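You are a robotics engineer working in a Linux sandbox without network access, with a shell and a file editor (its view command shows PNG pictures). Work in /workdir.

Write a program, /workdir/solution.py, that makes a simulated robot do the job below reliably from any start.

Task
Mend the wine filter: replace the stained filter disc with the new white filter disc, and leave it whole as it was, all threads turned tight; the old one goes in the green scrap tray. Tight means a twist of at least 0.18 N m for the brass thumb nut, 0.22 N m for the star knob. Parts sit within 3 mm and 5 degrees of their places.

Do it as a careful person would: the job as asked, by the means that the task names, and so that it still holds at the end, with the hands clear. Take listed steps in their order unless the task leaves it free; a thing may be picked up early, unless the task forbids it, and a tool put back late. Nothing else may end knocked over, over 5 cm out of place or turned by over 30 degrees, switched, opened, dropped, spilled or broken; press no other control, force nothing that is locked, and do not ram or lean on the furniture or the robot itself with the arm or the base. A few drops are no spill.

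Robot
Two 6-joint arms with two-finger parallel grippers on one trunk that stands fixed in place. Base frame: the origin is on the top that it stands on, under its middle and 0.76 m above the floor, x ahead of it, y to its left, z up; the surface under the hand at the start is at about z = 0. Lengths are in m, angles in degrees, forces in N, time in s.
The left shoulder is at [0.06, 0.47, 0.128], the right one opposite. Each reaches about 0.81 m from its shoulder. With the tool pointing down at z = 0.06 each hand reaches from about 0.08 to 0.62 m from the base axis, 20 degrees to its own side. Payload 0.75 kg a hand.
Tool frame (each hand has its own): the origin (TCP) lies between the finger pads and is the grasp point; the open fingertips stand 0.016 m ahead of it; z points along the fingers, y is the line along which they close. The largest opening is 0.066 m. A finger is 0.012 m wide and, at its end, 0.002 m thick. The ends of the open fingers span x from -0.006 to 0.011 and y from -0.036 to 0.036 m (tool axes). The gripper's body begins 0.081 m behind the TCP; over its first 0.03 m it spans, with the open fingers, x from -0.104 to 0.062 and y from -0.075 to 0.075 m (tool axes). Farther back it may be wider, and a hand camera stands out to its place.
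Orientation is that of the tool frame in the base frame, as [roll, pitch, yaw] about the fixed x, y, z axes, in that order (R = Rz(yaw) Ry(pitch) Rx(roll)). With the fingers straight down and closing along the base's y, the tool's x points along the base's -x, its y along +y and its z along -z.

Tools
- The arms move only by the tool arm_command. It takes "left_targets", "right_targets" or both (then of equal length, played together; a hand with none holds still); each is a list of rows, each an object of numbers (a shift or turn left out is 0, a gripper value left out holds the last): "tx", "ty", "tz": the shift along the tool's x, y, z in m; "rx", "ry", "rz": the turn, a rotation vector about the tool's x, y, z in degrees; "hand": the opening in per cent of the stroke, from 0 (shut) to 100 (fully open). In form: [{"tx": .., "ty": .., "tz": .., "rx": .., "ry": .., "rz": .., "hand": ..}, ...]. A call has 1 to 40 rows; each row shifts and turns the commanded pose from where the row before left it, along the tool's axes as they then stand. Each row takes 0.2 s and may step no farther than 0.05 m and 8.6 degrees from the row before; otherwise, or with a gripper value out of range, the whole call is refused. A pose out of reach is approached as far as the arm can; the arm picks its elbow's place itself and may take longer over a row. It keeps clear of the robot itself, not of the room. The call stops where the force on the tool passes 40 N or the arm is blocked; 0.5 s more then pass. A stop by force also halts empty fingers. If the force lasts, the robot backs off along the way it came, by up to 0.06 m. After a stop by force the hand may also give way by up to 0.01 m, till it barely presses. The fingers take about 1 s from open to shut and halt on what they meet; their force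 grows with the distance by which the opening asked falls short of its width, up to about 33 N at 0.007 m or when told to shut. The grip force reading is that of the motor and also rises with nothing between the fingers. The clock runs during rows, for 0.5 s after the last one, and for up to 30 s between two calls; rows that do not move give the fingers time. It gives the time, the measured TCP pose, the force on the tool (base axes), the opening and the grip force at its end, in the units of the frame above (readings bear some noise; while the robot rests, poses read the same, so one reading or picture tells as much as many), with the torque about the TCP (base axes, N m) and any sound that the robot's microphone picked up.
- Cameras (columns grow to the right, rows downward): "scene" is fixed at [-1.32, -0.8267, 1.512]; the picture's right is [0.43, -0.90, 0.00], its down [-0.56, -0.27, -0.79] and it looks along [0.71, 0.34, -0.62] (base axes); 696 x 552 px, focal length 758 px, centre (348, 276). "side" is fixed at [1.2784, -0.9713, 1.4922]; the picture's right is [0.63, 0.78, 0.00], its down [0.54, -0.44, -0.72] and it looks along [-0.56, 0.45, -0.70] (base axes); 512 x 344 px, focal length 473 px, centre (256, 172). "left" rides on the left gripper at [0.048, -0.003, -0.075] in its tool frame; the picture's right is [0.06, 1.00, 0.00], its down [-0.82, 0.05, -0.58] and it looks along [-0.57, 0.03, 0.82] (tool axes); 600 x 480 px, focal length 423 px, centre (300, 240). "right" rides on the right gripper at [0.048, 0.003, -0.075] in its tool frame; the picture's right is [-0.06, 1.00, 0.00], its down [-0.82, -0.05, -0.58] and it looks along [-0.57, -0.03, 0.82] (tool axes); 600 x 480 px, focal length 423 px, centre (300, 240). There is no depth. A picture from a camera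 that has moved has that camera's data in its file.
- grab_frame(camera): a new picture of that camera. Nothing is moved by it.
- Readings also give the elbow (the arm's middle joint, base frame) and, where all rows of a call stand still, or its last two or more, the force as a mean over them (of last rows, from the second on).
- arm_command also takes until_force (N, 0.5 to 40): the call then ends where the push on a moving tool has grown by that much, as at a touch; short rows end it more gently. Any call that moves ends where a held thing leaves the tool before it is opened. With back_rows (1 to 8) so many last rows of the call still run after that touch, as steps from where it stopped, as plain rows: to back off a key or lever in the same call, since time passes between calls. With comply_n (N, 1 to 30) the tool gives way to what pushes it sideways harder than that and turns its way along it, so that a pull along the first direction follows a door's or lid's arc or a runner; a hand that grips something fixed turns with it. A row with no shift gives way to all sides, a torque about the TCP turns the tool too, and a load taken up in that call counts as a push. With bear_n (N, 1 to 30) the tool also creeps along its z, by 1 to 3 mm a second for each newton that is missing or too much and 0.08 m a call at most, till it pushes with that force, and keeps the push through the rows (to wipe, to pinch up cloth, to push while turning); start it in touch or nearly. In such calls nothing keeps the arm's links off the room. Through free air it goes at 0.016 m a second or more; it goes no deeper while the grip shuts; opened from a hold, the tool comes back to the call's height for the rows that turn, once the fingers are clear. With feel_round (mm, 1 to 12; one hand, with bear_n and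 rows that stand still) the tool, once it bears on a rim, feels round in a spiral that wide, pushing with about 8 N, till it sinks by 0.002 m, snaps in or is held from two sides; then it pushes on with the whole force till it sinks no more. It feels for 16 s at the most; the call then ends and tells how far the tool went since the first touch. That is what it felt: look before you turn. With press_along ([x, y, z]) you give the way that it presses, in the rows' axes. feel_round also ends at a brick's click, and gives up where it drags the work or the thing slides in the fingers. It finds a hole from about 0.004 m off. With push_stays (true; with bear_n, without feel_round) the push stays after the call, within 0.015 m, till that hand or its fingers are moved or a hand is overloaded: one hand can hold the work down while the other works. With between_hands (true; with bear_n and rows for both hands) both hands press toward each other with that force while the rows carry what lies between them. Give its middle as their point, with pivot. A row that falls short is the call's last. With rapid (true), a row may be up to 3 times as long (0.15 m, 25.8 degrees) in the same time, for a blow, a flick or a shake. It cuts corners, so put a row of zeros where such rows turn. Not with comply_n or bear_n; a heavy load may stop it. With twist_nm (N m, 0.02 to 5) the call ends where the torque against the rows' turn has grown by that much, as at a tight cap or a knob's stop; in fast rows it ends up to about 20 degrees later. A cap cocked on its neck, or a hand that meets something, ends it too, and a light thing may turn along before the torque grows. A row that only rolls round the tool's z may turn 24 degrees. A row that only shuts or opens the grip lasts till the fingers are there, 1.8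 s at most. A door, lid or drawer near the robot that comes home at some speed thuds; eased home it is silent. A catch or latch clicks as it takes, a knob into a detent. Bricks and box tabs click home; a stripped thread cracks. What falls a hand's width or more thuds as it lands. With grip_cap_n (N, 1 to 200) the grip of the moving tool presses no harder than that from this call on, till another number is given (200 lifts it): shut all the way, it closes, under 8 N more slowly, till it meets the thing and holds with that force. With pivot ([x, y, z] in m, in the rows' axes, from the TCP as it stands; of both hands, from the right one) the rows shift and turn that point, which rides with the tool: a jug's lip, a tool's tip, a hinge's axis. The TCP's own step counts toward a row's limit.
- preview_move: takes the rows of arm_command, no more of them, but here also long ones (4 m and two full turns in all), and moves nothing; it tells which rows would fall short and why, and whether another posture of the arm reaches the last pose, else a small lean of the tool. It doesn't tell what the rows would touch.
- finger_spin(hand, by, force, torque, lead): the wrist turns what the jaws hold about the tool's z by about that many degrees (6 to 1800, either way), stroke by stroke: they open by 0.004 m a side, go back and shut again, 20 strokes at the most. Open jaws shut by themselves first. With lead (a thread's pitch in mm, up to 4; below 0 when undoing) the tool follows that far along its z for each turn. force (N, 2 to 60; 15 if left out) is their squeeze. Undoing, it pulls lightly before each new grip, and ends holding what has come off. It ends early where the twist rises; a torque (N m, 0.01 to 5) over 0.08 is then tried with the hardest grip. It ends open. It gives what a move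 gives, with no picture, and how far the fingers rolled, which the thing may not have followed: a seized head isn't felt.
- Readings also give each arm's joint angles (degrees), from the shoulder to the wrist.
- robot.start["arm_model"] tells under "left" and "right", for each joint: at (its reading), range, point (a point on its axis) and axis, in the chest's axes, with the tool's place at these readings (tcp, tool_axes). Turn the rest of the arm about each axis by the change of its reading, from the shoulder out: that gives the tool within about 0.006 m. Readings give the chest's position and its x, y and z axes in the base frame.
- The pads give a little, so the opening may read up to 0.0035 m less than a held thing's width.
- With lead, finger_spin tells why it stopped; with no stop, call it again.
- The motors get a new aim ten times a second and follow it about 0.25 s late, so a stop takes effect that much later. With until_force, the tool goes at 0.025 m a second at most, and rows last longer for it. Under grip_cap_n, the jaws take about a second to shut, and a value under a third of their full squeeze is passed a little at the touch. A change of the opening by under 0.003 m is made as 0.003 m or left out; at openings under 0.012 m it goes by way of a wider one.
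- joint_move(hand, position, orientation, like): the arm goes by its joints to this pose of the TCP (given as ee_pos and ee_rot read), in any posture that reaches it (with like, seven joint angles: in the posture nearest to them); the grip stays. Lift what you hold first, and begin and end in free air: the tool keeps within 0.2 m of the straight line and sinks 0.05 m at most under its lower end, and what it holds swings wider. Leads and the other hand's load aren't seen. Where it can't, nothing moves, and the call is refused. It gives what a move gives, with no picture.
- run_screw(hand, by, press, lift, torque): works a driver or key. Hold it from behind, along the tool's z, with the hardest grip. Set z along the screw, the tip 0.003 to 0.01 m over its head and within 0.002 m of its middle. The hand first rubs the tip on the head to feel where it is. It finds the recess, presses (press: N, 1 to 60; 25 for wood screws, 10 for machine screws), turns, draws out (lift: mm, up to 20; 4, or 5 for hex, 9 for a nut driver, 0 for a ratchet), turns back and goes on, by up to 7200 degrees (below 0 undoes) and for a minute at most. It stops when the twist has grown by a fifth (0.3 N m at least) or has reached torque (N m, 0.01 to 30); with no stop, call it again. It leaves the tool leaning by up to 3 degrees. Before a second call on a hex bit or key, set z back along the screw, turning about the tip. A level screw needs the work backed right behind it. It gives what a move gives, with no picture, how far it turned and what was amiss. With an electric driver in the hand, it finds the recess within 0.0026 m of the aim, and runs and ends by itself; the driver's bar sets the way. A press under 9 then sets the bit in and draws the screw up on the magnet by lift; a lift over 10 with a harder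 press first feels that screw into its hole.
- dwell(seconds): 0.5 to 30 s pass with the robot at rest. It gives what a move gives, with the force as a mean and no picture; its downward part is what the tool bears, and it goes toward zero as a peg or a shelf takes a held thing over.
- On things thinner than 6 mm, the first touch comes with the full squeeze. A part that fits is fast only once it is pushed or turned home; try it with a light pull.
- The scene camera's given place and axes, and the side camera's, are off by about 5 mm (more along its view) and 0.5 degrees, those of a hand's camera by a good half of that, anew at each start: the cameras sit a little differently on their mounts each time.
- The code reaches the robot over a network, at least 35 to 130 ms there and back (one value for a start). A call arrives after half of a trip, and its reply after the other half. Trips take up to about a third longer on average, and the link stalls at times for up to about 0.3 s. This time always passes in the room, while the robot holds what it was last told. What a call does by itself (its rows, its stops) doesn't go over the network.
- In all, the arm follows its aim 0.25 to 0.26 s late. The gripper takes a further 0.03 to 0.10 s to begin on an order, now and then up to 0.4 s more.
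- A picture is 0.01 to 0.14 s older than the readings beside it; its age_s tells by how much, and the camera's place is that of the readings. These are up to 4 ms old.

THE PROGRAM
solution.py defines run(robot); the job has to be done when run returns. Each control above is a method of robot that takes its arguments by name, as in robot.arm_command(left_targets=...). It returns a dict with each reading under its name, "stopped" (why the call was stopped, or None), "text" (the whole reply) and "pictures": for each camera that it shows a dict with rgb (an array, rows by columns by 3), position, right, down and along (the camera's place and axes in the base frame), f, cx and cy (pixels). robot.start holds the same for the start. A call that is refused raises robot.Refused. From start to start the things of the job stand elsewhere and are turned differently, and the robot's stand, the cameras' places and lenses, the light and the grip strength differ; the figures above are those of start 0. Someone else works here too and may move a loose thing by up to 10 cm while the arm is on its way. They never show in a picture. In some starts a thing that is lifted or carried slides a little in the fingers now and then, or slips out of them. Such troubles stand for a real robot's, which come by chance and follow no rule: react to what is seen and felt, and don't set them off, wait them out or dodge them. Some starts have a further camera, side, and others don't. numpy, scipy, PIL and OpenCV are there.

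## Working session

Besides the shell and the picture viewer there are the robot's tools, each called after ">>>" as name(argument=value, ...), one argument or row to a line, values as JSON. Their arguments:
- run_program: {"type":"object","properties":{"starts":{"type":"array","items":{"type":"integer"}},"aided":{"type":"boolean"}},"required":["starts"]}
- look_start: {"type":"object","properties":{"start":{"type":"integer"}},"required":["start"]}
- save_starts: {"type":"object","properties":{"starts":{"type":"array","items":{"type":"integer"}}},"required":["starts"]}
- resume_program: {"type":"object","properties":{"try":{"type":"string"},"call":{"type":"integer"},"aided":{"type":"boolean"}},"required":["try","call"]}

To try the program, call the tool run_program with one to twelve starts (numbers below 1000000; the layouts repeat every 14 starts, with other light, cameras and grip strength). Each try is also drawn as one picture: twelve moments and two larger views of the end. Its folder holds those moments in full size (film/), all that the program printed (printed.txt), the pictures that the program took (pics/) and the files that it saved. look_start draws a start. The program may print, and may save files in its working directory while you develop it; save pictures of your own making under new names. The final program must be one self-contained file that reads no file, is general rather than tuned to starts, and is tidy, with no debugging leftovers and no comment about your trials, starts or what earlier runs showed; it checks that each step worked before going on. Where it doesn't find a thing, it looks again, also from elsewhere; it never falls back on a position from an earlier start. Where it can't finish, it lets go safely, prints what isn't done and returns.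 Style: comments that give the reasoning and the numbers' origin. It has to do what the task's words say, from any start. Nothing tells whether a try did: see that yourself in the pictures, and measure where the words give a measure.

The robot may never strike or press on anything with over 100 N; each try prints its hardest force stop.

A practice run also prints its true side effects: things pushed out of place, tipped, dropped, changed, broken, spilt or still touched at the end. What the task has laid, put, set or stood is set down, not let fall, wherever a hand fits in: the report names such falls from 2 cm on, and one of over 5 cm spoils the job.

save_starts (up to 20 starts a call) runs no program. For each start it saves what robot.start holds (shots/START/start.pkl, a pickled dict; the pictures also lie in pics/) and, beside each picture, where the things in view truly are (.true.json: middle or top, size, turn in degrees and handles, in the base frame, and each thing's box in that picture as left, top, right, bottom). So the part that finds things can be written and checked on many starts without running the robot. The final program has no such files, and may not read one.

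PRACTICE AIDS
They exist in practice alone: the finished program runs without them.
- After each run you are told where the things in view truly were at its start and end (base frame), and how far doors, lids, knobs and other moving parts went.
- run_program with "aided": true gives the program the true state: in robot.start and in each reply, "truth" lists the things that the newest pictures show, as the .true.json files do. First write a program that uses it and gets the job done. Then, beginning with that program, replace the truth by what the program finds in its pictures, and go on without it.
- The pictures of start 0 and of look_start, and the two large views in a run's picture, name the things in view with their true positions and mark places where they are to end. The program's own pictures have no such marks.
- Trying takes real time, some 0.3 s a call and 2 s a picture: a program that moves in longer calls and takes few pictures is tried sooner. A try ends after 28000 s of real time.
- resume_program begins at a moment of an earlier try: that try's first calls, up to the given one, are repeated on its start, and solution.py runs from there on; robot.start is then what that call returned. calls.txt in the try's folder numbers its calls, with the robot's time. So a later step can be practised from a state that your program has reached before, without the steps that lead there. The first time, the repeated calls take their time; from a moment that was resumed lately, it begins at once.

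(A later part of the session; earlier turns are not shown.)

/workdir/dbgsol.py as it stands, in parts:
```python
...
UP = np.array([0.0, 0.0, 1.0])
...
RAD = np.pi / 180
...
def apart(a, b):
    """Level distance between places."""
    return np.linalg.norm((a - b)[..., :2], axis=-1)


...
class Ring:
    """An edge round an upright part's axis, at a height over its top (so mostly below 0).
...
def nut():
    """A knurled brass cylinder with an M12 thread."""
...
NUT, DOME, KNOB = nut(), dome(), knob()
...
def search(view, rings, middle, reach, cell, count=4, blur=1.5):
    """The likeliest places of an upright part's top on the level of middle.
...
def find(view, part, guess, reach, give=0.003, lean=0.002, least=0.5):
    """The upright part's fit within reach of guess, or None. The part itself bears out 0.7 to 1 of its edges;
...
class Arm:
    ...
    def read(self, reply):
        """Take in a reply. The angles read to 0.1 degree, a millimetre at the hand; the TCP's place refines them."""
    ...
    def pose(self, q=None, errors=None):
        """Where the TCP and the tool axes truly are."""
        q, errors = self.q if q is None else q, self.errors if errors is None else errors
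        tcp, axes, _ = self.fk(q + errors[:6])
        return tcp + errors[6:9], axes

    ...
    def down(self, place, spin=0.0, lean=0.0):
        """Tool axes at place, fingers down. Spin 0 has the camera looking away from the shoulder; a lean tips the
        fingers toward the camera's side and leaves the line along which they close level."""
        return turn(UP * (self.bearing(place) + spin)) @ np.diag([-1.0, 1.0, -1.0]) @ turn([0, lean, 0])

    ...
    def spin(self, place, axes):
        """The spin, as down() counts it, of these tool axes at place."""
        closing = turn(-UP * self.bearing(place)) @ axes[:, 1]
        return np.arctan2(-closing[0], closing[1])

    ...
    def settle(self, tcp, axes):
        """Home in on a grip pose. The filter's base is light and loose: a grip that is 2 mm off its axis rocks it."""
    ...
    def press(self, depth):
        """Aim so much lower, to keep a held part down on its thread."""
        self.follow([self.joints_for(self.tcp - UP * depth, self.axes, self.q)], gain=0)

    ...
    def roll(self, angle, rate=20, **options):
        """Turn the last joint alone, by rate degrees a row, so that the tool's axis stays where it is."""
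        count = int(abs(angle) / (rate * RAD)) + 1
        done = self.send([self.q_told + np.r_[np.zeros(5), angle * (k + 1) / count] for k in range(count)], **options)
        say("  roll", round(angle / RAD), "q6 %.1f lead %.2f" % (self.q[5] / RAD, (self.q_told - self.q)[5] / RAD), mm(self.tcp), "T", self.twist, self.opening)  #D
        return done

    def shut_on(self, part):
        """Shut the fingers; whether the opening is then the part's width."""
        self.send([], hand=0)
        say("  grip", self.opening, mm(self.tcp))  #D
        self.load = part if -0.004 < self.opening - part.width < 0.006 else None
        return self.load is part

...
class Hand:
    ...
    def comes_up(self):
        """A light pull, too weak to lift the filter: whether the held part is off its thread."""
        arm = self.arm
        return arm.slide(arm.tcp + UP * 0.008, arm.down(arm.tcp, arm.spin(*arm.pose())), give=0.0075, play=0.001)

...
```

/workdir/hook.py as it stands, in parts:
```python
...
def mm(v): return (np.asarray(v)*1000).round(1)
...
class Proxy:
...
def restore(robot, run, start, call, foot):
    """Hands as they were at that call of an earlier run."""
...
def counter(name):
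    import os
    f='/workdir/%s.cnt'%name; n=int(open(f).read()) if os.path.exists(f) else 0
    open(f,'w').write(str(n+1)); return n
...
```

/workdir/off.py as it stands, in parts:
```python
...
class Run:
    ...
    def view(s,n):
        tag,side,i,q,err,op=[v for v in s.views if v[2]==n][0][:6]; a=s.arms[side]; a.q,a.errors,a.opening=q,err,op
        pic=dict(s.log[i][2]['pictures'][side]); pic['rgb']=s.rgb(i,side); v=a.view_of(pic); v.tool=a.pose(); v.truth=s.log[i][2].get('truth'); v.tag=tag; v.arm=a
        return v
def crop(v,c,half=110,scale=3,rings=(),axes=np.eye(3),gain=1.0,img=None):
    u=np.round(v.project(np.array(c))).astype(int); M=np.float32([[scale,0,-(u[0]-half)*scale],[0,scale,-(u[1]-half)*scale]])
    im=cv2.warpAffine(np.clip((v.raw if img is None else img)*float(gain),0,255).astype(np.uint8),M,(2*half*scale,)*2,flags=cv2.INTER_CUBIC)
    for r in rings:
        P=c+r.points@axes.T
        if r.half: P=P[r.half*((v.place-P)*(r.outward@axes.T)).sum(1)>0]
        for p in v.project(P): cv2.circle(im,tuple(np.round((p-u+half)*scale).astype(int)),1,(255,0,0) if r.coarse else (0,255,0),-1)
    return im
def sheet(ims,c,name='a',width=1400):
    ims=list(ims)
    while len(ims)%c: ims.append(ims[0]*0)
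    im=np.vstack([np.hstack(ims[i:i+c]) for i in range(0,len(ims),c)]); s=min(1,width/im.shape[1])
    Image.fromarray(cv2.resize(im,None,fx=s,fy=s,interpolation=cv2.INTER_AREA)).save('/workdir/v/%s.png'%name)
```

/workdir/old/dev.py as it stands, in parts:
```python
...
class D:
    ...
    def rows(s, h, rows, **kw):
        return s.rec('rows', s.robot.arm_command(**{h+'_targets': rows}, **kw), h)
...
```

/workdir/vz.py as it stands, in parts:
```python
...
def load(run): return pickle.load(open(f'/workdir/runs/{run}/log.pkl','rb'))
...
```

```bash
cd /workdir && python3 - <<'E'
import pickle,numpy as np
np.set_printoptions(suppress=True,precision=4,linewidth=200)
log=pickle.load(open('runs/043_start62/log.pkl','rb'))
for i in range(173,179):
    n,kw,r=log[i]; rows=kw.get('left_targets',[])
    print(i,len(rows),{k:round(v,4) for k,v in rows[0].items()},r['left_ee_pos'],r['left_ee_rot'],r['left_joint angles'],r['left_grip_width'],r['left_force'],r['left_ft_torque'],r['stopped'])
log=pickle.load(open('runs/043_start59/log.pkl','rb'))
for i in range(800,809):
    n,kw,r=log[i]; rows=kw.get('left_targets',[])
    print(i,len(rows),{k:round(v,3) for k,v in rows[0].items() if abs(v)>1e-4},r['left_ee_pos'],r['left_joint angles'][-1],r['left_grip_width'],r['left_force'],r['left_ft_torque'][2],r['stopped'])
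E
for p in "thumb nut" "star knob" "dome" "new disc" "stained disc" "lower disc"; do echo -n "$p: "; grep -h -A1 -E "# (hover|seize) $p" runs/04[023]_*/dbg.txt | grep -o "share [0-9.]*" | cut -d' ' -f2 | sort -n | awk '{a[NR]=$1} END{print NR, a[1],a[int(NR*.005)+1],a[int(NR*.01)+1],a[int(NR*.02)+1],a[int(NR*.05)+1],a[int(NR*.1)+1],a[int(NR*.5)]}'; done; grep -A1 -E "# (hover|seize) thumb" runs/04[023]_*/dbg.txt | grep -E "share 0\.[0-5]" | cut -c6-130
```

```text
173 2 {'tx': -0.0003, 'ty': -0.0002, 'tz': 0.0009, 'rx': 0.058, 'ry': -0.1305, 'rz': -0.0069} [0.1409, 0.0437, 0.1538] [177.4, 1.2, -54.3] [77.9, 15.5, 0.0, 83.6, 2.9, 80.9, -156.9] 0.0656 [0.2, -1.1, 3.0] [0.09, 0.0, 0.02] None
174 1 {'hand': 0} [0.141, 0.0438, 0.1532] [177.5, 1.3, -54.3] [77.9, 15.6, 0.0, 83.6, 2.9, 80.9, -156.9] 0.039 [-0.9, 5.1, -0.1] [-0.17, 0.03, -0.1] None
175 2 {'tx': 0.0004, 'ty': -0.0001, 'tz': 0.0046, 'rx': -0.0081, 'ry': 0.035, 'rz': -0.0384} [0.1411, 0.0438, 0.1531] [177.5, 1.3, -54.3] [77.9, 15.6, 0.0, 83.6, 2.8, 80.9, -156.9] 0.039 [1.2, -3.0, 11.6] [0.19, 0.1, -0.06] None
176 19 {'tx': -0.0, 'ty': 0.0, 'tz': 0.0, 'rx': -0.0137, 'ry': -0.0006, 'rz': -17.88} [0.1867, 0.0506, 0.1518] [-178.9, 0.4, 178.7] [73.2, 15.6, 0.0, 83.9, 0.0, 79.3, 71.9] 0.0 [4.6, -1.1, 2.4] [0.12, 0.14, 0.01] stopped in row 13 (left hand): the held thing left the tool; the commanded pose is now the measured one
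177 2 {'tx': -0.0001, 'ty': -0.0008, 'tz': -0.0095, 'rx': 1.4329, 'ry': -0.3948, 'rz': -0.3806} [0.1867, 0.0506, 0.152] [-178.9, 0.4, 178.7] [73.2, 15.6, 0.0, 83.9, 0.0, 79.4, 71.9] 0.0 [3.9, -1.8, -5.8] [-0.1, -0.1, -0.03] None
178 1 {'hand': 100} [0.1781, 0.0483, 0.1562] [-178.2, 0.0, 178.0] [74.1, 15.1, 0.0, 83.8, 0.7, 79.4, 71.9] 0.0659 [2.3, -2.3, -2.0] [-0.1, 0.05, -0.04] None
800 1 {} [0.2398, -0.0119, 0.1108] 158.5 0.0289 [-2.1, 4.2, 0.7] -0.05 None
801 2 {'tx': -0.001, 'ty': 0.0, 'tz': 0.008, 'rx': -0.103, 'ry': -0.282, 'rz': -0.031} [0.2397, -0.0119, 0.1107] 158.5 0.0289 [-1.0, 2.0, 8.4] -0.07 None
802 4 {'rx': 0.012, 'ry': 0.0, 'rz': 15.0} [0.2392, -0.0137, 0.1106] 144.4 0.0292 [-0.8, -1.4, 8.6] 0.44 None
803 4 {'rx': 0.003, 'rz': 4.0} [0.2389, -0.0146, 0.1106] 140.1 0.0292 [-4.8, 7.1, 3.7] 0.38 None
804 4 {'rx': 0.003, 'rz': 4.0} [0.238, -0.0153, 0.1107] 135.9 0.0289 [-0.9, -3.1, 6.7] 0.18 None
805 4 {'rx': 0.012, 'ry': 0.0, 'rz': 15.0} [0.2344, -0.0181, 0.1109] 121.4 0.0274 [-3.5, 2.6, 3.1] 0.27 None
806 4 {'rx': 0.003, 'rz': 4.0} [0.2329, -0.0184, 0.1108] 116.7 0.0263 [-3.6, -2.4, 4.5] -0.01 None
807 4 {'rx': 0.012, 'ry': 0.0, 'rz': 15.0} [0.2214, -0.0232, 0.1094] 101.8 0.0 [-1.2, 1.5, -0.8] 0.0 stopped in row 4 (left hand): the held thing left the tool; the commanded pose is now the measured one
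808 2 {'tx': 0.002, 'ty': -0.003, 'tz': -0.012, 'rx': 1.611, 'ry': 0.19, 'rz': -0.107} [0.2216, -0.0237, 0.1098] 101.8 0.0 [0.3, -1.5, -5.2] 0.01 None
thumb nut: 486 0.00 0.00 0.46 0.55 0.57 0.59 0.73
star knob: 531 0.00 0.22 0.57 0.62 0.66 0.70 0.82
dome: 184 0.19 0.19 0.23 0.72 0.78 0.80 0.90
new disc: 123 0.00 0.00 0.63 0.65 0.70 0.76 0.86
stained disc: 72 0.67 0.67 0.67 0.67 0.71 0.76 0.85
lower disc: 37 0.71 0.71 0.71 0.71 0.72 0.75 0.79
040_start14/dbg.txt-394 542   find thumb nut [320.2 223.2  13.2] d [0. 0. 0.] share 0.00 [0. 0.]
040_start14/dbg.txt-400 549   find thumb nut [320.2 223.2  13.2] d [0. 0. 0.] share 0.00 [0. 0.]
040_start14/dbg.txt-515 718   find thumb nut [140.4  42.8 110. ] d [ 0.3  0.4 -1.4] share 0.57 [ 0. -0.]
040_start14/dbg.txt-527 738   find thumb nut [140.3  42.5 109.4] d [-0.1 -0.3  1. ] share 0.54 [ 0. -0.]
040_start14/dbg.txt-539 758   find thumb nut [140.4  42.6 107.5] d [ 0.1  0.  -0.3] share 0.57 [0. 0.]
040_start19/dbg.txt-479 650   find thumb nut [247.   -7.  110.5] d [ 0.1 -0.3  0.1] share 0.59 [ 0. -0.]
040_start19/dbg.txt-525 715   find thumb nut [247.   -6.6 106.8] d [-0.1 -0.3  0.6] share 0.59 [0. 0.]
040_start22/dbg.txt-447 591   find thumb nut [243.2 -10.9 115.2] d [ 0.2 -0.2  0. ] share 0.55 [0. 0.]
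040_start24/dbg.txt-701 968   find thumb nut [247.4  44.9 113.5] d [ 0.1  0.2 -0.8] share 0.56 [-0.  0.]
040_start25/dbg.txt-465 606   find thumb nut [243.   -9.2 112.3] d [ 0.1 -0.2  0.1] share 0.58 [-0.  0.]
040_start25/dbg.txt-492 651   find thumb nut [243.2  -9.6 110.1] d [ 0.2 -0.3  0.9] share 0.59 [-0. -0.]
040_start25/dbg.txt-504 670   find thumb nut [243.1  -9.5 108.6] d [-0.1  0.1  0.2] share 0.59 [-0. -0.]
040_start26/dbg.txt-462 644   find thumb nut [198.9  -7.5 115. ] d [ 0.  -0.2  0.2] share 0.58 [-0.  0.]
040_start26/dbg.txt-478 669   find thumb nut [199.   -7.6 113.1] d [ 0.  -0.1 -0.3] share 0.59 [ 0. -0.]
040_start26/dbg.txt-518 736   find thumb nut [198.9  -7.5 108.1] d [ 0.4 -0.1  0.2] share 0.57 [ 0. -0.]
040_start26/dbg.txt-553 785   find thumb nut [199.   -7.5 106.7] d [ 0.1 -0.   0.2] share 0.56 [0. 0.]
040_start26/dbg.txt-579 820   find thumb nut [199.   -7.2 105.8] d [-0.1  0.3 -0. ] share 0.56 [ 0. -0.]
040_start27/dbg.txt-435 596   find thumb nut [247.8  -5.7 112.2] d [ 0.3 -0.2 -1.3] share 0.59 [-0.  0.]
040_start27/dbg.txt-470 657   find thumb nut [248.   -5.6 107. ] d [ 0.2  0.5 -0.8] share 0.59 [-0.  0.]
040_start27/dbg.txt-503 702   find thumb nut [247.7  -5.9 105.5] d [-0.4 -0.2  0.1] share 0.59 [-0.  0.]
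042_start43/dbg.txt-803 1077   find thumb nut [252.3 -12.2 113.1] d [ 0.3 -0.3 -1.3] share 0.58 [0. 0.]
042_start45/dbg.txt-640 858   find thumb nut [239.2 -11.4 112.3] d [0.2 0.2 0. ] share 0.55 [ 0. -0.]
042_start47/dbg.txt-724 1005   find thumb nut [248.7  -4.1 114. ] d [-0.1 -0.6  1.5] share 0.59 [0. 0.]
042_start47/dbg.txt-735 1024   find thumb nut [248.5  -3.8 111.5] d [-0.2  0.2 -0.9] share 0.57 [0. 0.]
042_start47/dbg.txt-819 1146   find thumb nut [248.6  -2.8 105.4] d [-0.3  0.8 -0.6] share 0.59 [ 0. -0.]
042_start47/dbg.txt-885 1226   find thumb nut [248.5  -3.1 105.6] d [-0.1 -0.3 -0.4] share 0.56 [ 0. -0.]
042_start48/dbg.txt-822 1093   find thumb nut [139.6  43.1 108.3] d [ 0.  -0.2 -0. ] share 0.56 [-0.  0.]
042_start48/dbg.txt-854 1135   find thumb nut [139.8  43.4 106.6] d [ 0.1  0.3 -0. ] share 0.54 [ 0. -0.]
042_start53/dbg.txt-670 906   find thumb nut [242.8  -8.7 113. ] d [-0.4  0.1 -1.2] share 0.59 [0. 0.]
042_start53/dbg.txt-683 927   find thumb nut [243.2  -9.1 112.5] d [ 0.4 -0.4  1. ] share 0.56 [0. 0.]
043_start57/dbg.txt-603 788   find thumb nut [419.8 277.7  13.7] d [0. 0. 0.] share 0.00 [0. 0.]
043_start57/dbg.txt-609 794   find thumb nut [419.8 277.7  13.7] d [0. 0. 0.] share 0.00 [0. 0.]
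043_start59/dbg.txt-679 933   find thumb nut [238.8 -10.  107.4] d [-0.1  0.1 -0.7] share 0.59 [-0. -0.]
043_start59/dbg.txt-721 991   find thumb nut [238.7  -9.4 105. ] d [-0.1  0.5 -0.7] share 0.58 [-0.  0.]
043_start59/dbg.txt-756 1034   find thumb nut [239.4 -10.1 102.6] d [ 0.7 -0.7 -3.2] share 0.50 [0. 0.]
043_start59/dbg.txt-761 1040   find thumb nut [239.   -9.5 104.5] d [-1.7  2.4  4.7] share 0.46 [-0. -0.]
043_start59/dbg.txt-770 1053   find thumb nut [239.3  -9.9 104.1] d [-1.2  6.4  4.2] share 0.48 [0. 0.]
043_start59/dbg.txt-903 1217   find thumb nut [239.1 -10.2 103. ] d [-0.  -0.2 -2.9] share 0.58 [-0. -0.]
043_start61/dbg.txt-558 783   find thumb nut [247.1  -6.6 108.7] d [-0.2  0.5 -0.8] share 0.59 [0. 0.]
043_start62/dbg.txt-636 827   find thumb nut [318.8 223.4  15.2] d [-0.3  0.1 -0.4] share 0.57 [-0.  0.]
043_start62/dbg.txt-674 873   find thumb nut [148.5  66.3 114.2] d [-0.2 -0.2 -0.9] share 0.58 [-0.  0.]
043_start62/dbg.txt-709 931   find thumb nut [148.7  66.4 109.7] d [-0.2 -0.1  0.3] share 0.56 [-0.  0.]
043_start62/dbg.txt-720 950   find thumb nut [148.7  66.6 108.2] d [-0.1  0.2  0.1] share 0.58 [-0.  0.]
043_start62/dbg.txt-793 1048   find thumb nut [149.2  66.1 102.9] d [ 0.5 -0.4 -3.3] share 0.56 [ 0. -0.]
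043_start64/dbg.txt-731 984   find thumb nut [242.4 -11.5 106. ] d [ 0.1 -0.3  0.3] share 0.59 [ 0. -0.]
043_start65/dbg.txt-835 1090   find thumb nut [146.8  43.9 114.1] d [-0.2 -0.5 -0.2] share 0.55 [0. 0.]
043_start65/dbg.txt-856 1127   find thumb nut [146.9  43.6 111. ] d [-0.1 -0.1  0.2] share 0.55 [0. 0.]
043_start66/dbg.txt-530 695   find thumb nut [247.8  45.  111.7] d [-0.  -0.6  0.4] share 0.59 [-0.  0.]
043_start66/dbg.txt-552 732   find thumb nut [248.   45.1 108.8] d [ 0.4 -0.3  0.2] share 0.59 [0. 0.]
043_start66/dbg.txt-564 751   find thumb nut [247.7  45.3 106.9] d [-0.4  0.3 -0.3] share 0.59 [-0.  0.]
043_start66/dbg.txt-684 897   find thumb nut [247.8  45.7 104.5] d [-0.1  0.6 -0.8] share 0.57 [ 0. -0.]
043_start67/dbg.txt-625 812   find thumb nut [244.4  -6.  108.1] d [-0.1  0.4 -0.5] share 0.58 [-0. -0.]
043_start67/dbg.txt-686 888   find thumb nut [244.1  -5.7 105.8] d [-0.4  0.8 -0.4] share 0.59 [0. 0.]
```

```bash
cd /workdir && n=$(grep -n "AGAIN the star knob slipped" runs/043_start62/dbg.txt | cut -d: -f1); sed -n "$((n+1)),$((n+75))p" runs/043_start62/dbg.txt | grep -E "#.*(knob \(|base)|roll|grip|OFF|blocked|find|inspect" | cut -c1-170; echo; head -150 runs/043_start62/dbg.txt | grep -E "find star|roll 3|roll 2" | cut -c1-110 | tail -7
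python3 - <<'E'
import glob,re,pickle,numpy as np
for d in sorted(glob.glob('runs/04[023]_*')):
    txt=open(d+'/dbg.txt').read(); L=txt.split('\n'); out=[]
    for i,l in enumerate(L):
        if ' TIGHT ' in l:
            seq=[]; j=i-1
            while ' roll ' in L[j] and len(seq)<6: seq.append(L[j]); j-=1
            seq=seq[::-1]; fr=eval(l.split('TIGHT')[1].split(None,1)[1]); fr=np.median(fr or [.16])
            P=[np.array(re.search(r'\[(.*?)\]',s)[1].split(),float) for s in seq]
            out.append('%s f%.2f d%.1f'%(' '.join('%2d'%round(100*(float(s.split(' T ')[1].split()[0])-fr)) for s in seq),fr,np.linalg.norm((P[-1]-P[0])[:2])))
    if out: print(d[5:],' | '.join(out))
E
```

```text
181 248   roll -73 q6 -1.7 lead -0.02 [168.   46.6 207.6] T 0.09 0.0659
183 250 # look_at  white (157, 65, 48) t0 y-65.0; dome (158, 65, 78) t0 y-66.0; nut (157, 65, 97) t0 y-65.0; knob (157, 65, 147) t0 y113.0; stained (157, 65, 76) t0 y-65.
184 252   roll -86 q6 -86.9 lead 0.01 [112.1 159.9 269.1] T 0.05 0.0659
187 255   roll -54 q6 -140.8 lead -0.04 [235.7 102.  265. ] T 0.09 0.0659
189 257   inspect star knob [([151.3, 65.5, 148.0], 1, 0.68), ([151.3, 65.5, 148.0], 1, 0.67), ([151.3, 65.5, 148.0], 1, 0.67)]
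191 260   find star knob [151.4  65.1 161.5] d [ 0.3 -0.3  0. ] share 0.86 [-0.  0.]
198 266   find star knob [151.4  64.7 161.7] d [ 0.  -0.4  0.2] share 0.81 [-0.  0.]
204 273   grip 0.0385 [151.8  64.9 155.5]
206 278   roll 321 q6 164.6 lead 0.63 [152.3  64.8 155.3] T -0.15 0.0385
209 281 OFF after 1
211 285 # in_hand star knob knob (19, 191, 55) t1 y40.0
211 285   find star knob [ 13.9 191.3  69.4] d [-1.1 -0.5  0.4] share 0.93 [-0.1  0.1]
217 291   blocked at [ 14.6 192.1  21. ]
222 295 # hover star knob knob (19, 191, 14) t0 y41.0
222 295   find star knob [ 14.3 193.   26.5] d [ 0.1  1.2 -1.7] share 0.83 [-0. -0.]
224 299   roll -155 q6 -1.3 lead -0.51 [ 14.  191.4 202.6] T 0.07 0.0655
226 302   find dome [153.1  65.3 126.6] d [ 1.7  0.6 -0.6] share 0.94 [ 0. -0.]
230 305   find dome [153.   65.3 126.9] d [-0.1 -0.   0.3] share 0.86 [ 0. -0.]
235 311   grip 0.0347 [153.   65.4 131. ]

89 122   roll 330 q6 164.4 lead 0.56 [139.1  43.  149.7] T -0.15 0.039
96 131   find star knob [139.2  43.2 157.4] d [0.  0.3 0.1] share 0.78 [-0.  0.]
102 141   roll 330 q6 164.5 lead 0.71 [139.1  43.3 149.8] T -0.15 0.0384
109 151   find star knob [138.8  43.3 158.2] d [-0.4  0.  -0.3] share 0.85 [-0.  0.]
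116 162   roll 330 q6 164.4 lead 0.72 [139.3  44.1 153. ] T -0.16 0.0387
123 172   find star knob [139.1  42.9 159.7] d [ 0.3 -0.3  0.3] share 0.76 [-0.  0.]
130 182   roll 330 q6 164.5 lead 0.71 [139.3  43.3 154.2] T -0.14 0.0386
040_start14 -2  5  3 20 25 44 f0.14 d0.2 | -2  1 -1  3 31 43 f0.14 d0.1
040_start19  1  2 12 18 24 31 f0.14 d0.6 |  1  8 17 24 26 36 f0.14 d0.4
040_start22 -4 13  6 10 22 31 f0.13 d0.9 | -1  6 10 18 22 38 f0.12 d0.0
040_start24 -1 -2  9  8 20 33 f0.15 d0.7 |  6  7 12 22 28 49 f0.14 d0.1
040_start25 -4 -3  9 10 19 30 f0.17 d0.4 | -2  1 11 17 26 36 f0.16 d0.1
040_start26  4  3  2 11 17 29 f0.12 d0.2 | -3  9 16 20 26 41 f0.14 d0.2
040_start27 -2 -2  1  0  4 31 f0.16 d0.4 |  0  0  3 26 34 47 f0.17 d0.3
042_start43  2 -1  8  8 20 31 f0.17 d1.1 |  2  0 13 18 22 36 f0.16 d0.5
042_start45 -2  1 10 23 23 36 f0.15 d0.2 |  0  1  2 25 35 53 f0.13 d0.0
042_start46  1  5 12 15 20 32 f0.15 d0.2 | -2 -3 18 25 34 45 f0.14 d0.1
042_start47 -3  0 10 10 23 30 f0.15 d0.2 |  5 10 13 25 31 46 f0.15 d0.3
042_start48 -1  8 14 22 10 36 f0.12 d0.2
042_start49  5 11 14 22 28 39 f0.15 d0.2 |  2  1 -2  4 27 41 f0.17 d1.7
042_start53 -1  8  8 14 19 32 f0.15 d0.2
042_start54  6  7 12 20 27 35 f0.12 d0.8 |  9  9 20 23 30 54 f0.14 d0.5
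043_start57  7 12 18 21 26 32 f0.14 d0.3 | -3  2  1 20 32 44 f0.16 d0.1
043_start58  7  4 17 24 26 43 f0.10 d0.9 |  0 -5  2 21 33 45 f0.15 d0.1
043_start59  8  4  9 12 19 30 f0.12 d1.4 | 33 f0.16 d0.0 |  8  6 18 25 34 45 f0.15 d0.0
043_start61  2  2 12 23 26 29 f0.16 d0.2 |  4  1  2  5 32 38 f0.15 d2.4
043_start62  1  9  0 16 14 33 f0.07 d0.1 | -2 -1  3 30 35 50 f0.11 d0.3
043_start64  0  3 14 14 25 36 f0.12 d0.5 |  0 12 20 24 30 52 f0.12 d0.1
043_start65  2  3 10 16 23 38 f0.13 d0.1 |  2  4  1 16 29 39 f0.14 d0.6
043_start66 -1 -3 10 12 22 31 f0.15 d0.2 |  3  6 16 21 32 38 f0.14 d0.2
043_start67 -4 -5  4 25 26 24 f0.18 d1.6 |  1 -2 11 18 26 38 f0.17 d0.2
```

```bash
cd /workdir && sed -n '170,180p' runs/043_start62/calls.txt | cut -c1-120; cat > ex_lock.py <<'E'
import sys; sys.path.insert(0,'/workdir')
from dbgsol import *
import hook
def run(robot):
    robot=Proxy(robot); n=hook.counter('lock')
    h,_=hook.restore(robot,43,62,173,[.1392,.0432,0]); arm=h.arm
    log=hook.pickle.load(open('/workdir/runs/043_start62/log.pkl','rb'))
    def truth():
        t=robot._r.grab_frame(camera='left')['truth']
        return [(x['name'][-5:],np.round(np.array(x['centre'])*1e3).tolist(),x.get('tilt'),x.get('yaw')) for x in t if x['name'] in('star knob','filter dome')]
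    tcp=np.array([.1392,.0432,.1545]); axes=arm.down(tcp,arm.spin(*arm.pose()))
    arm.settle(tcp,axes); print(arm.shut_on(KNOB),mm(arm.tcp),truth())
    try:
        if n%2==0:
            arm.press(.004)
            for k in range(10):
                arm.roll(18*RAD,18,still=2); print(k,mm(arm.tcp),arm.twist,arm.opening,truth() if k%3==2 else '')
                if apart(arm.tcp,tcp)>.008: break
        print('up',h.comes_up(),mm(arm.tcp),truth())
    except Failed as e: print(e)
E
cp ex_lock.py solution.py; rm -f lock.cnt
```

```text
170 232.7 s arm_command
171 233.6 s arm_command
172 234.6 s arm_command
173 235.6 s arm_command
174 237.3 s arm_command
175 238.3 s arm_command
176 241.9 s arm_command
177 242.8 s arm_command
178 244.4 s arm_command
179 245.6 s arm_command
180 246.6 s arm_command
```

>>> resume_program(
  try="043_start62",
  call=173,
  aided=true,
)

```text
start 62: the program ran to its end; ended at 256 s after 21 calls; force stops 0; side effects: filter knob is still touched; picture: runs/044_start62/film.png
truly, at the start (base frame, m): white filter disc middle [0.145, 0.043, 0.048], turned -90.0 degrees; white filter disc middle [0.17, 0.258, 0.028], turned -90.0 degrees; filter dome middle [0.145, 0.043, 0.078], turned -90.0 degrees; brass thumb nut middle [0.145, 0.043, 0.097], turned -90.0 degrees; star knob middle [0.145, 0.043, 0.14], turned -90.0 degrees; stained filter disc middle [0.145, 0.043, 0.076], turned -90.0 degrees; green scrap tray top [0.223, -0.19, 0.004], turned -76.0 degrees; scrap tray middle [0.223, -0.19, 0.014], turned -76.0 degrees; disc board middle [0.17, 0.258, 0.015], turned -90.0 degrees; glass middle [0.492, 0.22, 0.045], turned -159.0 degrees; water carafe middle [0.51, 0.328, 0.105], turned 180.0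 degrees; wine filter base middle [0.145, 0.043, 0.067], turned -90.0 degrees; wine filter leaflet middle [0.454, -0.379, 0.133], turned -88.0 degrees; orange middle [0.42, 0.513, 0.038], turned -178.0 degrees; fruit bowl middle [0.455, 0.503, 0.036], turned 180.0 degrees; apple middle [0.492, 0.504, 0.037], turned -179.0 degrees
truly, at the end (base frame, m): white filter disc middle [0.145, 0.043, 0.048], turned -90.0 degrees; white filter disc middle [0.17, 0.258, 0.028], turned -90.0 degrees; filter dome middle [0.145, 0.043, 0.078], turned -90.0 degrees; brass thumb nut middle [0.145, 0.043, 0.097], turned -90.0 degrees; star knob middle [0.145, 0.043, 0.156], turned -137.0 degrees; stained filter disc middle [0.145, 0.043, 0.076], turned -90.0 degrees; green scrap tray top [0.223, -0.19, 0.004], turned -76.0 degrees; wine filter base middle [0.145, 0.043, 0.067], turned -90.0 degrees; disc board middle [0.17, 0.258, 0.015], turned -90.0 degrees; scrap tray middle [0.223, -0.19, 0.014], turned -76.0 degrees; wine filter leaflet middle [0.454, -0.379, 0.133], turned -88.0 degrees; glass middle [0.492, 0.22, 0.045], turned -159.0 degrees
True [139.2  43.8 154.7] [(' dome', [145.0, 43.0, 78.0], 0, -90.0), (' knob', [145.0, 43.0, 147.0], 0, 43.0)]
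0 [139.3  43.5 154.6] -0.13 0.039 
1 [139.3  43.5 154.7] -0.14 0.039 
2 [139.3  43.4 154.7] -0.11 0.039 [(' dome', [145.0, 43.0, 78.0], 0, -90.0), (' knob', [145.0, 43.0, 147.0], 0, 97.0)]
3 [139.3  43.3 154.7] -0.11 0.039 
4 [139.2  43.2 154.6] -0.11 0.039 
5 [139.3  43.1 154.6] -0.15 0.039 [(' dome', [145.0, 43.0, 78.0], 0, -90.0), (' knob', [145.0, 43.0, 147.0], 0, 151.0)]
6 [139.2  42.7 154.6] -0.14 0.039 
7 [139.3  42.6 154.6] -0.11 0.039 
8 [139.5  42.6 154.8] -0.12 0.039 [(' dome', [145.0, 43.0, 78.0], 0, -90.0), (' knob', [145.0, 43.0, 147.0], 0, -155.0)]
9 [139.6  42.7 154.8] -0.16 0.039 
up True [139.2  42.8 163.3] [(' dome', [145.0, 43.0, 78.0], 0, -90.0), (' knob', [145.0, 43.0, 156.0], 1, -137.0)]
```

```bash
cd /workdir && cat > solution.py <<'E'
import numpy as np
def run(robot):
    def truth():
        t=robot.grab_frame(camera='left')['truth']
        return [(x['name'][-5:],np.round(np.array(x['centre'])*1e3).tolist(),x.get('tilt'),x.get('yaw')) for x in t if x['name'] in('star knob','filter dome')]
    for k in range(5):
        r=robot.arm_command(left_targets=[dict(rx=-.0137,ry=-.0006,rz=-17.88)]*2)
        print(k,r['left_ee_pos'],r['left_force'],r['left_ft_torque'][2],r['left_grip_width'],r['stopped'],truth())
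        if r['stopped']: break
E
```

```text
(no output)
```

>>> resume_program(
  try="043_start62",
  call=175,
  aided=true,
)

```text
start 62: the program ran to its end; ended at 246 s after 10 calls; force stops 0; side effects: filter knob is still touched; picture: runs/045_start62/film.png
truly, at the start (base frame, m): white filter disc middle [0.145, 0.043, 0.048], turned -90.0 degrees; white filter disc middle [0.17, 0.258, 0.028], turned -90.0 degrees; filter dome middle [0.145, 0.043, 0.078], turned -90.0 degrees; brass thumb nut middle [0.145, 0.043, 0.097], turned -90.0 degrees; star knob middle [0.145, 0.043, 0.14], turned -90.0 degrees; stained filter disc middle [0.145, 0.043, 0.076], turned -90.0 degrees; green scrap tray top [0.223, -0.19, 0.004], turned -76.0 degrees; scrap tray middle [0.223, -0.19, 0.014], turned -76.0 degrees; disc board middle [0.17, 0.258, 0.015], turned -90.0 degrees; glass middle [0.492, 0.22, 0.045], turned -159.0 degrees; water carafe middle [0.51, 0.328, 0.105], turned 180.0 degrees; wine filter base middle [0.145, 0.043, 0.067], turned -90.0 degrees; wine filter leaflet middle [0.454, -0.379, 0.133], turned -88.0 degrees; orange middle [0.42, 0.513, 0.038], turned -178.0 degrees; fruit bowl middle [0.455, 0.503, 0.036], turned 180.0 degrees; apple middle [0.492, 0.504, 0.037], turned -179.0 degrees
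truly, at the end (base frame, m): white filter disc middle [0.156, 0.061, 0.051], turned -72.0 degrees; white filter disc middle [0.17, 0.258, 0.028], turned -90.0 degrees; filter dome middle [0.156, 0.063, 0.081], turned -72.0 degrees; brass thumb nut middle [0.155, 0.064, 0.1], turned -72.0 degrees; star knob middle [0.154, 0.066, 0.15], turned 27.0 degrees; stained filter disc middle [0.155, 0.062, 0.079], turned -72.0 degrees; green scrap tray top [0.223, -0.19, 0.004], turned -76.0 degrees; wine filter base middle [0.155, 0.062, 0.07], turned -72.0 degrees; disc board middle [0.17, 0.258, 0.015], turned -90.0 degrees; scrap tray middle [0.223, -0.19, 0.014], turned -76.0 degrees; wine filter leaflet middle [0.454, -0.379, 0.133], turned -88.0 degrees; glass middle [0.492, 0.22, 0.045], turned -159.0 degrees
0 [0.1436, 0.0428, 0.151] [3.7, -1.5, 5.8] -0.99 0.038 None [(' dome', [145.0, 43.0, 78.0], 0, -90.0), (' knob', [145.0, 43.0, 147.0], 0, 43.0)]
1 [0.1374, 0.0431, 0.1491] [1.5, -3.6, 5.4] -0.93 0.0376 None [(' dome', [145.0, 43.0, 78.0], 0, -90.0), (' knob', [145.0, 43.0, 147.0], 0, 43.0)]
2 [0.1371, 0.0388, 0.1485] [-0.6, -3.7, -0.1] -0.7 0.0365 None [(' dome', [149.0, 47.0, 78.0], 0, -84.0), (' knob', [149.0, 48.0, 147.0], 0, 50.0)]
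3 [0.1489, 0.0386, 0.1504] [4.6, -7.0, 1.4] -0.52 0.0306 None [(' dome', [155.0, 58.0, 80.0], 2, -75.0), (' knob', [154.0, 60.0, 149.0], 2, 58.0)]
4 [0.1668, 0.0382, 0.1534] [0.8, -4.0, -1.9] 0.13 0.0 stopped in row 2 (left hand): the held thing left the tool; the commanded pose is now the measured one [(' dome', [156.0, 63.0, 81.0], 3, -72.0), (' knob', [154.0, 66.0, 150.0], 3, 27.0)]
```

```bash
cd /workdir && cat > solution.py <<'E'
import numpy as np,os
def run(robot):
    f='/workdir/lock.cnt'; n=int(open(f).read()); open(f,'w').write(str(n+1))
    def truth():
        t=robot.grab_frame(camera='left')['truth']
        return [(np.round(np.array(x['centre'])*1e3).tolist(),x.get('yaw')) for x in t if x['name'] in('star knob',)]
    def go(tag,rows,**k):
        r=robot.arm_command(left_targets=rows,**k)
        print(tag,r['left_ee_pos'],r['left_force'][2],r['left_ft_torque'][2],r['left_grip_width'],(r['stopped'] or '')[:60],truth(),[l for l in r['text'].split('\n') if 'heard' in l])
    if n==0:
        go('up',[dict(tz=-.004)]*3+[{}])
        go('back',[dict(rz=-8)]*2,twist_nm=.3)
        go('back',[dict(rz=-8)]*2,twist_nm=.3)
        go('down',[dict(tz=.004)]*3+[{}])
        go('fwd',[dict(rz=8)]*2,twist_nm=.3)
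        go('fwd',[dict(rz=8)]*2,twist_nm=.3)
        for k in range(4): go('back',[dict(rz=-8)]*3,twist_nm=.3)
        go('up',[dict(tz=-.004)]*5+[{}])
E
echo 0 > lock.cnt
```

```text
(no output)
```

>>> resume_program(
  try="043_start62",
  call=175,
  aided=true,
)

```text
start 62: the program ran to its end; ended at 252 s after 22 calls; force stops 0; side effects: filter knob is still touched; picture: runs/046_start62/film.png
truly, at the start (base frame, m): white filter disc middle [0.145, 0.043, 0.048], turned -90.0 degrees; white filter disc middle [0.17, 0.258, 0.028], turned -90.0 degrees; filter dome middle [0.145, 0.043, 0.078], turned -90.0 degrees; brass thumb nut middle [0.145, 0.043, 0.097], turned -90.0 degrees; star knob middle [0.145, 0.043, 0.14], turned -90.0 degrees; stained filter disc middle [0.145, 0.043, 0.076], turned -90.0 degrees; green scrap tray top [0.223, -0.19, 0.004], turned -76.0 degrees; scrap tray middle [0.223, -0.19, 0.014], turned -76.0 degrees; disc board middle [0.17, 0.258, 0.015], turned -90.0 degrees; glass middle [0.492, 0.22, 0.045], turned -159.0 degrees; water carafe middle [0.51, 0.328, 0.105], turned 180.0 degrees; wine filter base middle [0.145, 0.043, 0.067], turned -90.0 degrees; wine filter leaflet middle [0.454, -0.379, 0.133], turned -88.0 degrees; orange middle [0.42, 0.513, 0.038], turned -178.0 degrees; fruit bowl middle [0.455, 0.503, 0.036], turned 180.0 degrees; apple middle [0.492, 0.504, 0.037], turned -179.0 degrees
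truly, at the end (base frame, m): white filter disc middle [0.145, 0.043, 0.048], turned -90.0 degrees; white filter disc middle [0.17, 0.258, 0.028], turned -90.0 degrees; filter dome middle [0.145, 0.043, 0.078], turned -90.0 degrees; brass thumb nut middle [0.145, 0.043, 0.097], turned -90.0 degrees; star knob middle [0.145, 0.046, 0.156], turned 139.0 degrees; stained filter disc middle [0.145, 0.043, 0.076], turned -90.0 degrees; green scrap tray top [0.223, -0.19, 0.004], turned -76.0 degrees; wine filter base middle [0.145, 0.043, 0.067], turned -90.0 degrees; disc board middle [0.17, 0.258, 0.015], turned -90.0 degrees; scrap tray middle [0.223, -0.19, 0.014], turned -76.0 degrees; wine filter leaflet middle [0.454, -0.379, 0.133], turned -88.0 degrees; glass middle [0.492, 0.22, 0.045], turned -159.0 degrees
up [0.1411, 0.0442, 0.1534] -5.1 -0.02 0.039  [([145.0, 43.0, 147.0], 43.0)] []
back [0.1411, 0.0442, 0.1535] -2.2 -0.07 0.039  [([145.0, 43.0, 147.0], 59.0)] []
back [0.1409, 0.0442, 0.1538] -2.0 -0.06 0.039  [([145.0, 43.0, 148.0], 75.0)] []
down [0.1412, 0.0436, 0.1531] 12.1 -0.08 0.039  [([145.0, 43.0, 147.0], 75.0)] []
fwd [0.1412, 0.044, 0.153] 10.9 0.1 0.039  [([145.0, 43.0, 147.0], 59.0)] []
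fwd [0.1412, 0.044, 0.1529] 8.5 0.14 0.039  [([145.0, 43.0, 147.0], 43.0)] []
back [0.1414, 0.0437, 0.153] 9.9 -0.14 0.039  [([145.0, 43.0, 147.0], 67.0)] []
back [0.1414, 0.0438, 0.153] 9.6 -0.13 0.039  [([145.0, 43.0, 147.0], 91.0)] []
back [0.1414, 0.0438, 0.153] 8.9 -0.11 0.039  [([145.0, 43.0, 147.0], 115.0)] []
back [0.1414, 0.0437, 0.153] 8.5 -0.14 0.039  [([145.0, 43.0, 147.0], 139.0)] []
up [0.1403, 0.0465, 0.1621] -3.7 -0.11 0.039  [([145.0, 46.0, 156.0], 139.0)] []
```

```bash
cd /workdir && cat > t_nut.py <<'E'
from off import *
import re
def nutviews(pairs):
    for run,s in pairs:
        R=Run(run,s); txt=open(R.dir+'/dbg.txt').read()
        for m in re.finditer(r'^(\d+) \d+ # (hover|seize) thumb nut.*\n\d+ \d+ +find thumb nut \[(.*?)\].*share ([\d.]+)',txt,re.M):
            yield R,s,int(m[1]),m[2],np.array(m[3].split(),float)/1e3,float(m[4])
if __name__=='__main__':
    L=sorted([x for x in nutviews([(43,59),(43,62),(43,65),(42,48)]) if x[5]>.3],key=lambda x:x[5]); ims=[]
    for R,s,n,tag,top,sh in L[:6]+L[-2:]:
        v=R.view(n); print(s,n,tag,sh); ims.append(crop(v,top-UP*.004,half=85,scale=2,rings=[]) if 0 else crop(v,top,half=90,scale=2,rings=NUT.rings))
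    sheet(ims,4)
E
python3 t_nut.py
```

```text
59 761 hover 0.46
59 770 hover 0.48
59 756 hover 0.5
48 854 seize 0.54
65 835 seize 0.55
65 856 seize 0.55
65 338 seize 0.84
65 570 hover 0.85
```

View /workdir/v/a.png

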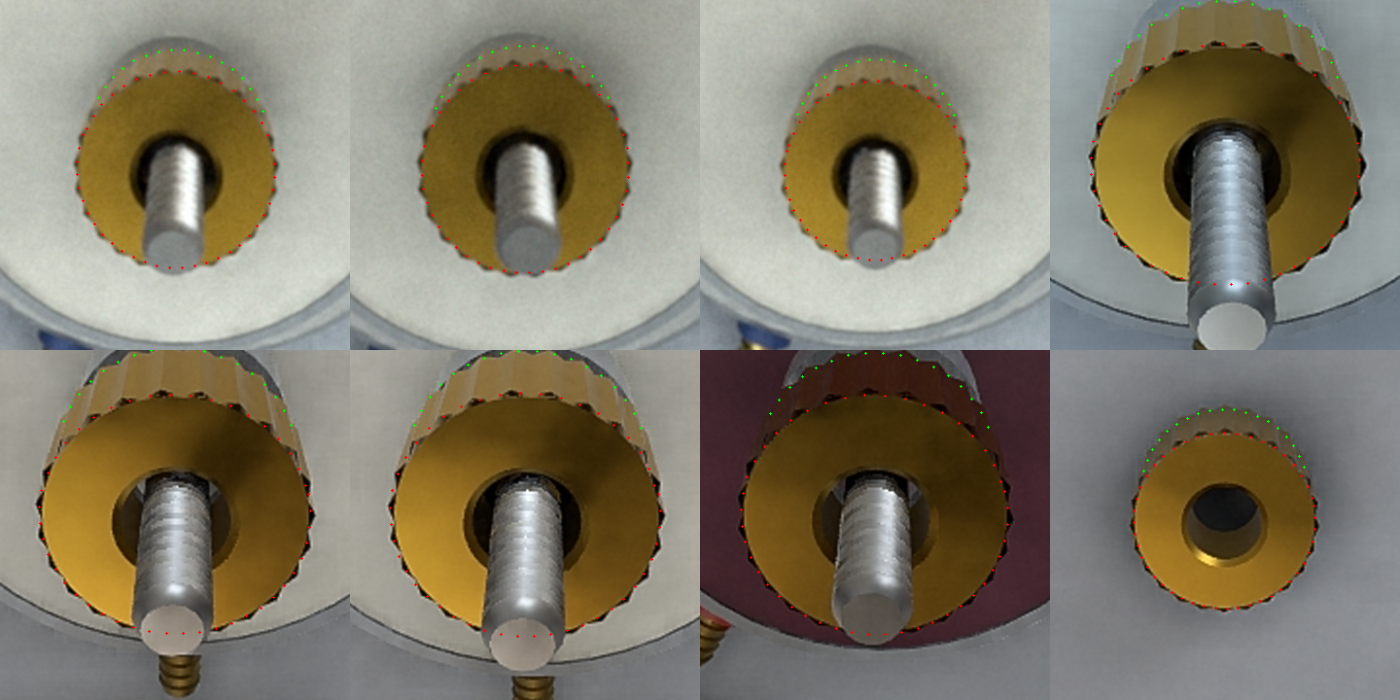

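```bash
cd /workdir && cat > t_nut2.py <<'E'
from t_nut import *
import copy
from multiprocessing import Pool
M={'now':NUT.rings,
 'yel':[Ring(0.0152,0,'yellow',-1,step=.1),NUT.rings[2]],
 'yel153':[Ring(0.0153,0,'yellow',-1,step=.06),NUT.rings[2]],
 'top':[Ring(0.0153,0,'yellow',-1,step=.06)],
 'bore':NUT.rings+[Ring(.0072,0,'colour',0,1,coarse=False)],
 'nolow':NUT.rings[:2]}
def job(pair):
    out=[]
    for R,s,n,tag,top,sh in nutviews([pair]):
        if sh<.3: continue
        v=R.view(n); t=[t for t in v.truth if 'nut' in t['name']]; row=[]
        for k,r in M.items():
            p=copy.copy(NUT); p.rings=r; f=find(v,p,top+[.002,-.001,.001],.012,least=0); row.append([f.share,*(f.top-top)*1e3,(f.top[2]-t[0]['centre'][2])*1e3-7.5 if t else np.nan])
        out.append(row)
    out=np.array(out); out[:,:,4]-=np.nanmean(out[:,:1,4]); return out
with Pool(4) as P: A=np.concatenate(P.map(job,[(43,59),(43,62),(43,65),(42,48),(43,66),(40,14),(40,26),(43,57)]))
for i,k in enumerate(M): print(k,len(A),'share',np.percentile(A[:,i,0],[0,2,10,50]).round(2),'dxy',np.abs(A[:,i,1:3]).mean(0).round(2),'dz',A[:,i,3].mean().round(2),'z-truth',np.nanmean(A[:,i,4]).round(2),np.nanstd(A[:,i,4]).round(2),np.nanmax(np.abs(A[:,i,4])).round(1))
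E
nproc; time python3 t_nut2.py
```

```text
2
now 170 share [0.43 0.53 0.58 0.73] dxy [0.05 0.1 ] dz 0.03 z-truth 0.0 0.7 2.4
yel 170 share [0.52 0.56 0.6  0.71] dxy [0.21 0.32] dz 0.84 z-truth 0.81 1.03 3.9
yel153 170 share [0.52 0.53 0.58 0.7 ] dxy [0.16 0.29] dz 0.29 z-truth 0.26 1.05 4.2
top 170 share [0.6  0.64 0.71 0.82] dxy [0.2  0.44] dz 0.14 z-truth 0.12 1.13 3.2
bore 170 share [0.48 0.51 0.55 0.66] dxy [0.07 0.14] dz 0.05 z-truth 0.02 0.72 2.4
nolow 170 share [0.53 0.56 0.62 0.79] dxy [0.07 0.2 ] dz -0.16 z-truth -0.19 0.76 2.5
real	0m11.521s
user	0m21.521s
sys	0m0.634s
```

```bash
cd /workdir && grep -B1 -E "find .*share 0\.(3[3-9]|4|5[0-5])" runs/04[023]_*/dbg.txt | grep -v "^--" | paste - - | sed -E 's/.*dbg.txt-[0-9]+ [0-9]+ +//; s/  .*runs\/([0-9]+_start[0-9]+)\/dbg.txt:([0-9]+) [0-9]+ / \1 \2/' | grep -v "seize thumb" | awk '{gsub(/\[[^]]*\] d/,"d"); print}' | cut -c1-130 | sort -k5 | head -40
```

```text
# hover thumb nut 	runs/043_start59/dbg.txt:761 1040   find thumb nut d [-1.7  2.4  4.7] share 0.46 [-0. -0.]
# hover thumb nut 	runs/043_start59/dbg.txt:770 1053   find thumb nut d [-1.2  6.4  4.2] share 0.48 [0. 0.]
# lookouts 043_start65 17  find new disc d [ 212.4 -153.3   23.4] share 0.46 [-3.4 -2.5]
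# lookouts 043_start65 11  find new disc d [162.4 245.6 -28.7] share 0.40 [ 1.  21.8]
# lookouts 042_start45 38  find star knob d [ -34.2 -172.7    5.7] share 0.48 [-0.  0.]
# lookouts 042_start46 34  find star knob d [ -35.8 -157.7    5.2] share 0.34 [0. 0.]
# lookouts 042_start43 34  find star knob d [ -39.1 -160.1    5.1] share 0.40 [0. 0.]
# lookouts 042_start50 33  find star knob d [ -41.4 -163.8    5.1] share 0.40 [-0. -0.]
# lookouts 042_start47 34  find star knob d [ -46.9 -148.6   -0. ] share 0.36 [ 0. -0.]
# lookouts 043_start59 34  find star knob d [ -67.6 -116.8    5.2] share 0.33 [-0.  0.]
# lookouts 042_start53 36  find star knob d [ 207.8 -227.6    5.3] share 0.39 [-0.  0.]
# lookouts 043_start67 35  find star knob d [ 212.4 -231.7    0.2] share 0.38 [-0.  0.]
# lookouts 042_start44 36  find star knob d [ 214.4 -219.7    5.2] share 0.37 [0. 0.]
# lookouts 043_start59 36  find star knob d [ 216.5 -225.5    5.2] share 0.37 [-0.  0.]
# lookouts 042_start46 36  find star knob d [ 217.9 -247.5    5.2] share 0.37 [0. 0.]
# lookouts 043_start58 36  find star knob d [ 218.  -218.     5.2] share 0.40 [0. 0.]
# lookouts 043_start60 36  find star knob d [ 219.4 -250.6    0.1] share 0.36 [-0.  0.]
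# lookouts 042_start49 36  find star knob d [ 221.6 -238.     0.1] share 0.38 [0. 0.]
# lookouts 040_start22 34  find star knob d [ 222.7 -248.2    5.1] share 0.44 [-0.  0.]
# lookouts 042_start43 36  find star knob d [ 226.7 -253.5   -4.9] share 0.39 [0. 0.]
# lookouts 043_start57 39  find star knob d [-103.9   91.7    4.6] share 0.37 [-0. -0.]
# lookouts 043_start61 36  find star knob d [-106.2   97.5    5. ] share 0.34 [0. 0.]
# lookouts 042_start47 36  find star knob d [-108.    95.2    0.7] share 0.34 [0. 0.]
# lookouts 042_start50 35  find star knob d [-115.5   91.1   -4.5] share 0.35 [0. 0.]
# lookouts 043_start58 34  find star knob d [-119.2  -22.8    0.2] share 0.39 [-0.  0.]
# lookouts 043_start66 34  find star knob d [-120.3   22.6    5.5] share 0.34 [0. 0.]
# lookouts 042_start52 34  find star knob d [-123.6   21.9    0.5] share 0.33 [0. 0.]
# lookouts 042_start53 34  find star knob d [-124.1  -21.1    5. ] share 0.42 [-0. -0.]
# lookouts 043_start64 34  find star knob d [-126.8  -36.7   -5.1] share 0.39 [-0.  0.]
# lookouts 042_start49 34  find star knob d [-127.9  -26.    -0.1] share 0.36 [-0. -0.]
# lookouts 043_start67 33  find star knob d [-127.9  -28.5   -5.2] share 0.38 [-0. -0.]
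# lookouts 043_start63 34  find star knob d [-130.3  -33.7   -5.1] share 0.39 [-0.  0.]
# lookouts 042_start45 34  find star knob d [-130.6  -27.9    4.9] share 0.37 [-0.  0.]
# lookouts 043_start57 34  find star knob d [-178.    41.5    0.1] share 0.53 [0. 0.]
# lookouts 042_start44 34  find star knob d [-51.5 -75.9   0.1] share 0.33 [-0.  0.]
# lookouts 043_start61 34  find star knob d [-67.9 -54.9  -5.2] share 0.36 [ 0. -0.]
# lookouts 042_start45 36  find star knob d [78.5 54.3 -5.1] share 0.45 [0. 0.]
# lookouts 040_start25 34  find star knob d [79.2 59.6  5.2] share 0.43 [0. 0.]
# lookouts 040_start27 34  find star knob d [84.6 61.3 -5. ] share 0.37 [-0. -0.]
# lookouts 043_start63 36  find star knob d [84.8 53.1 -5.1] share 0.45 [ 0. -0.]
```

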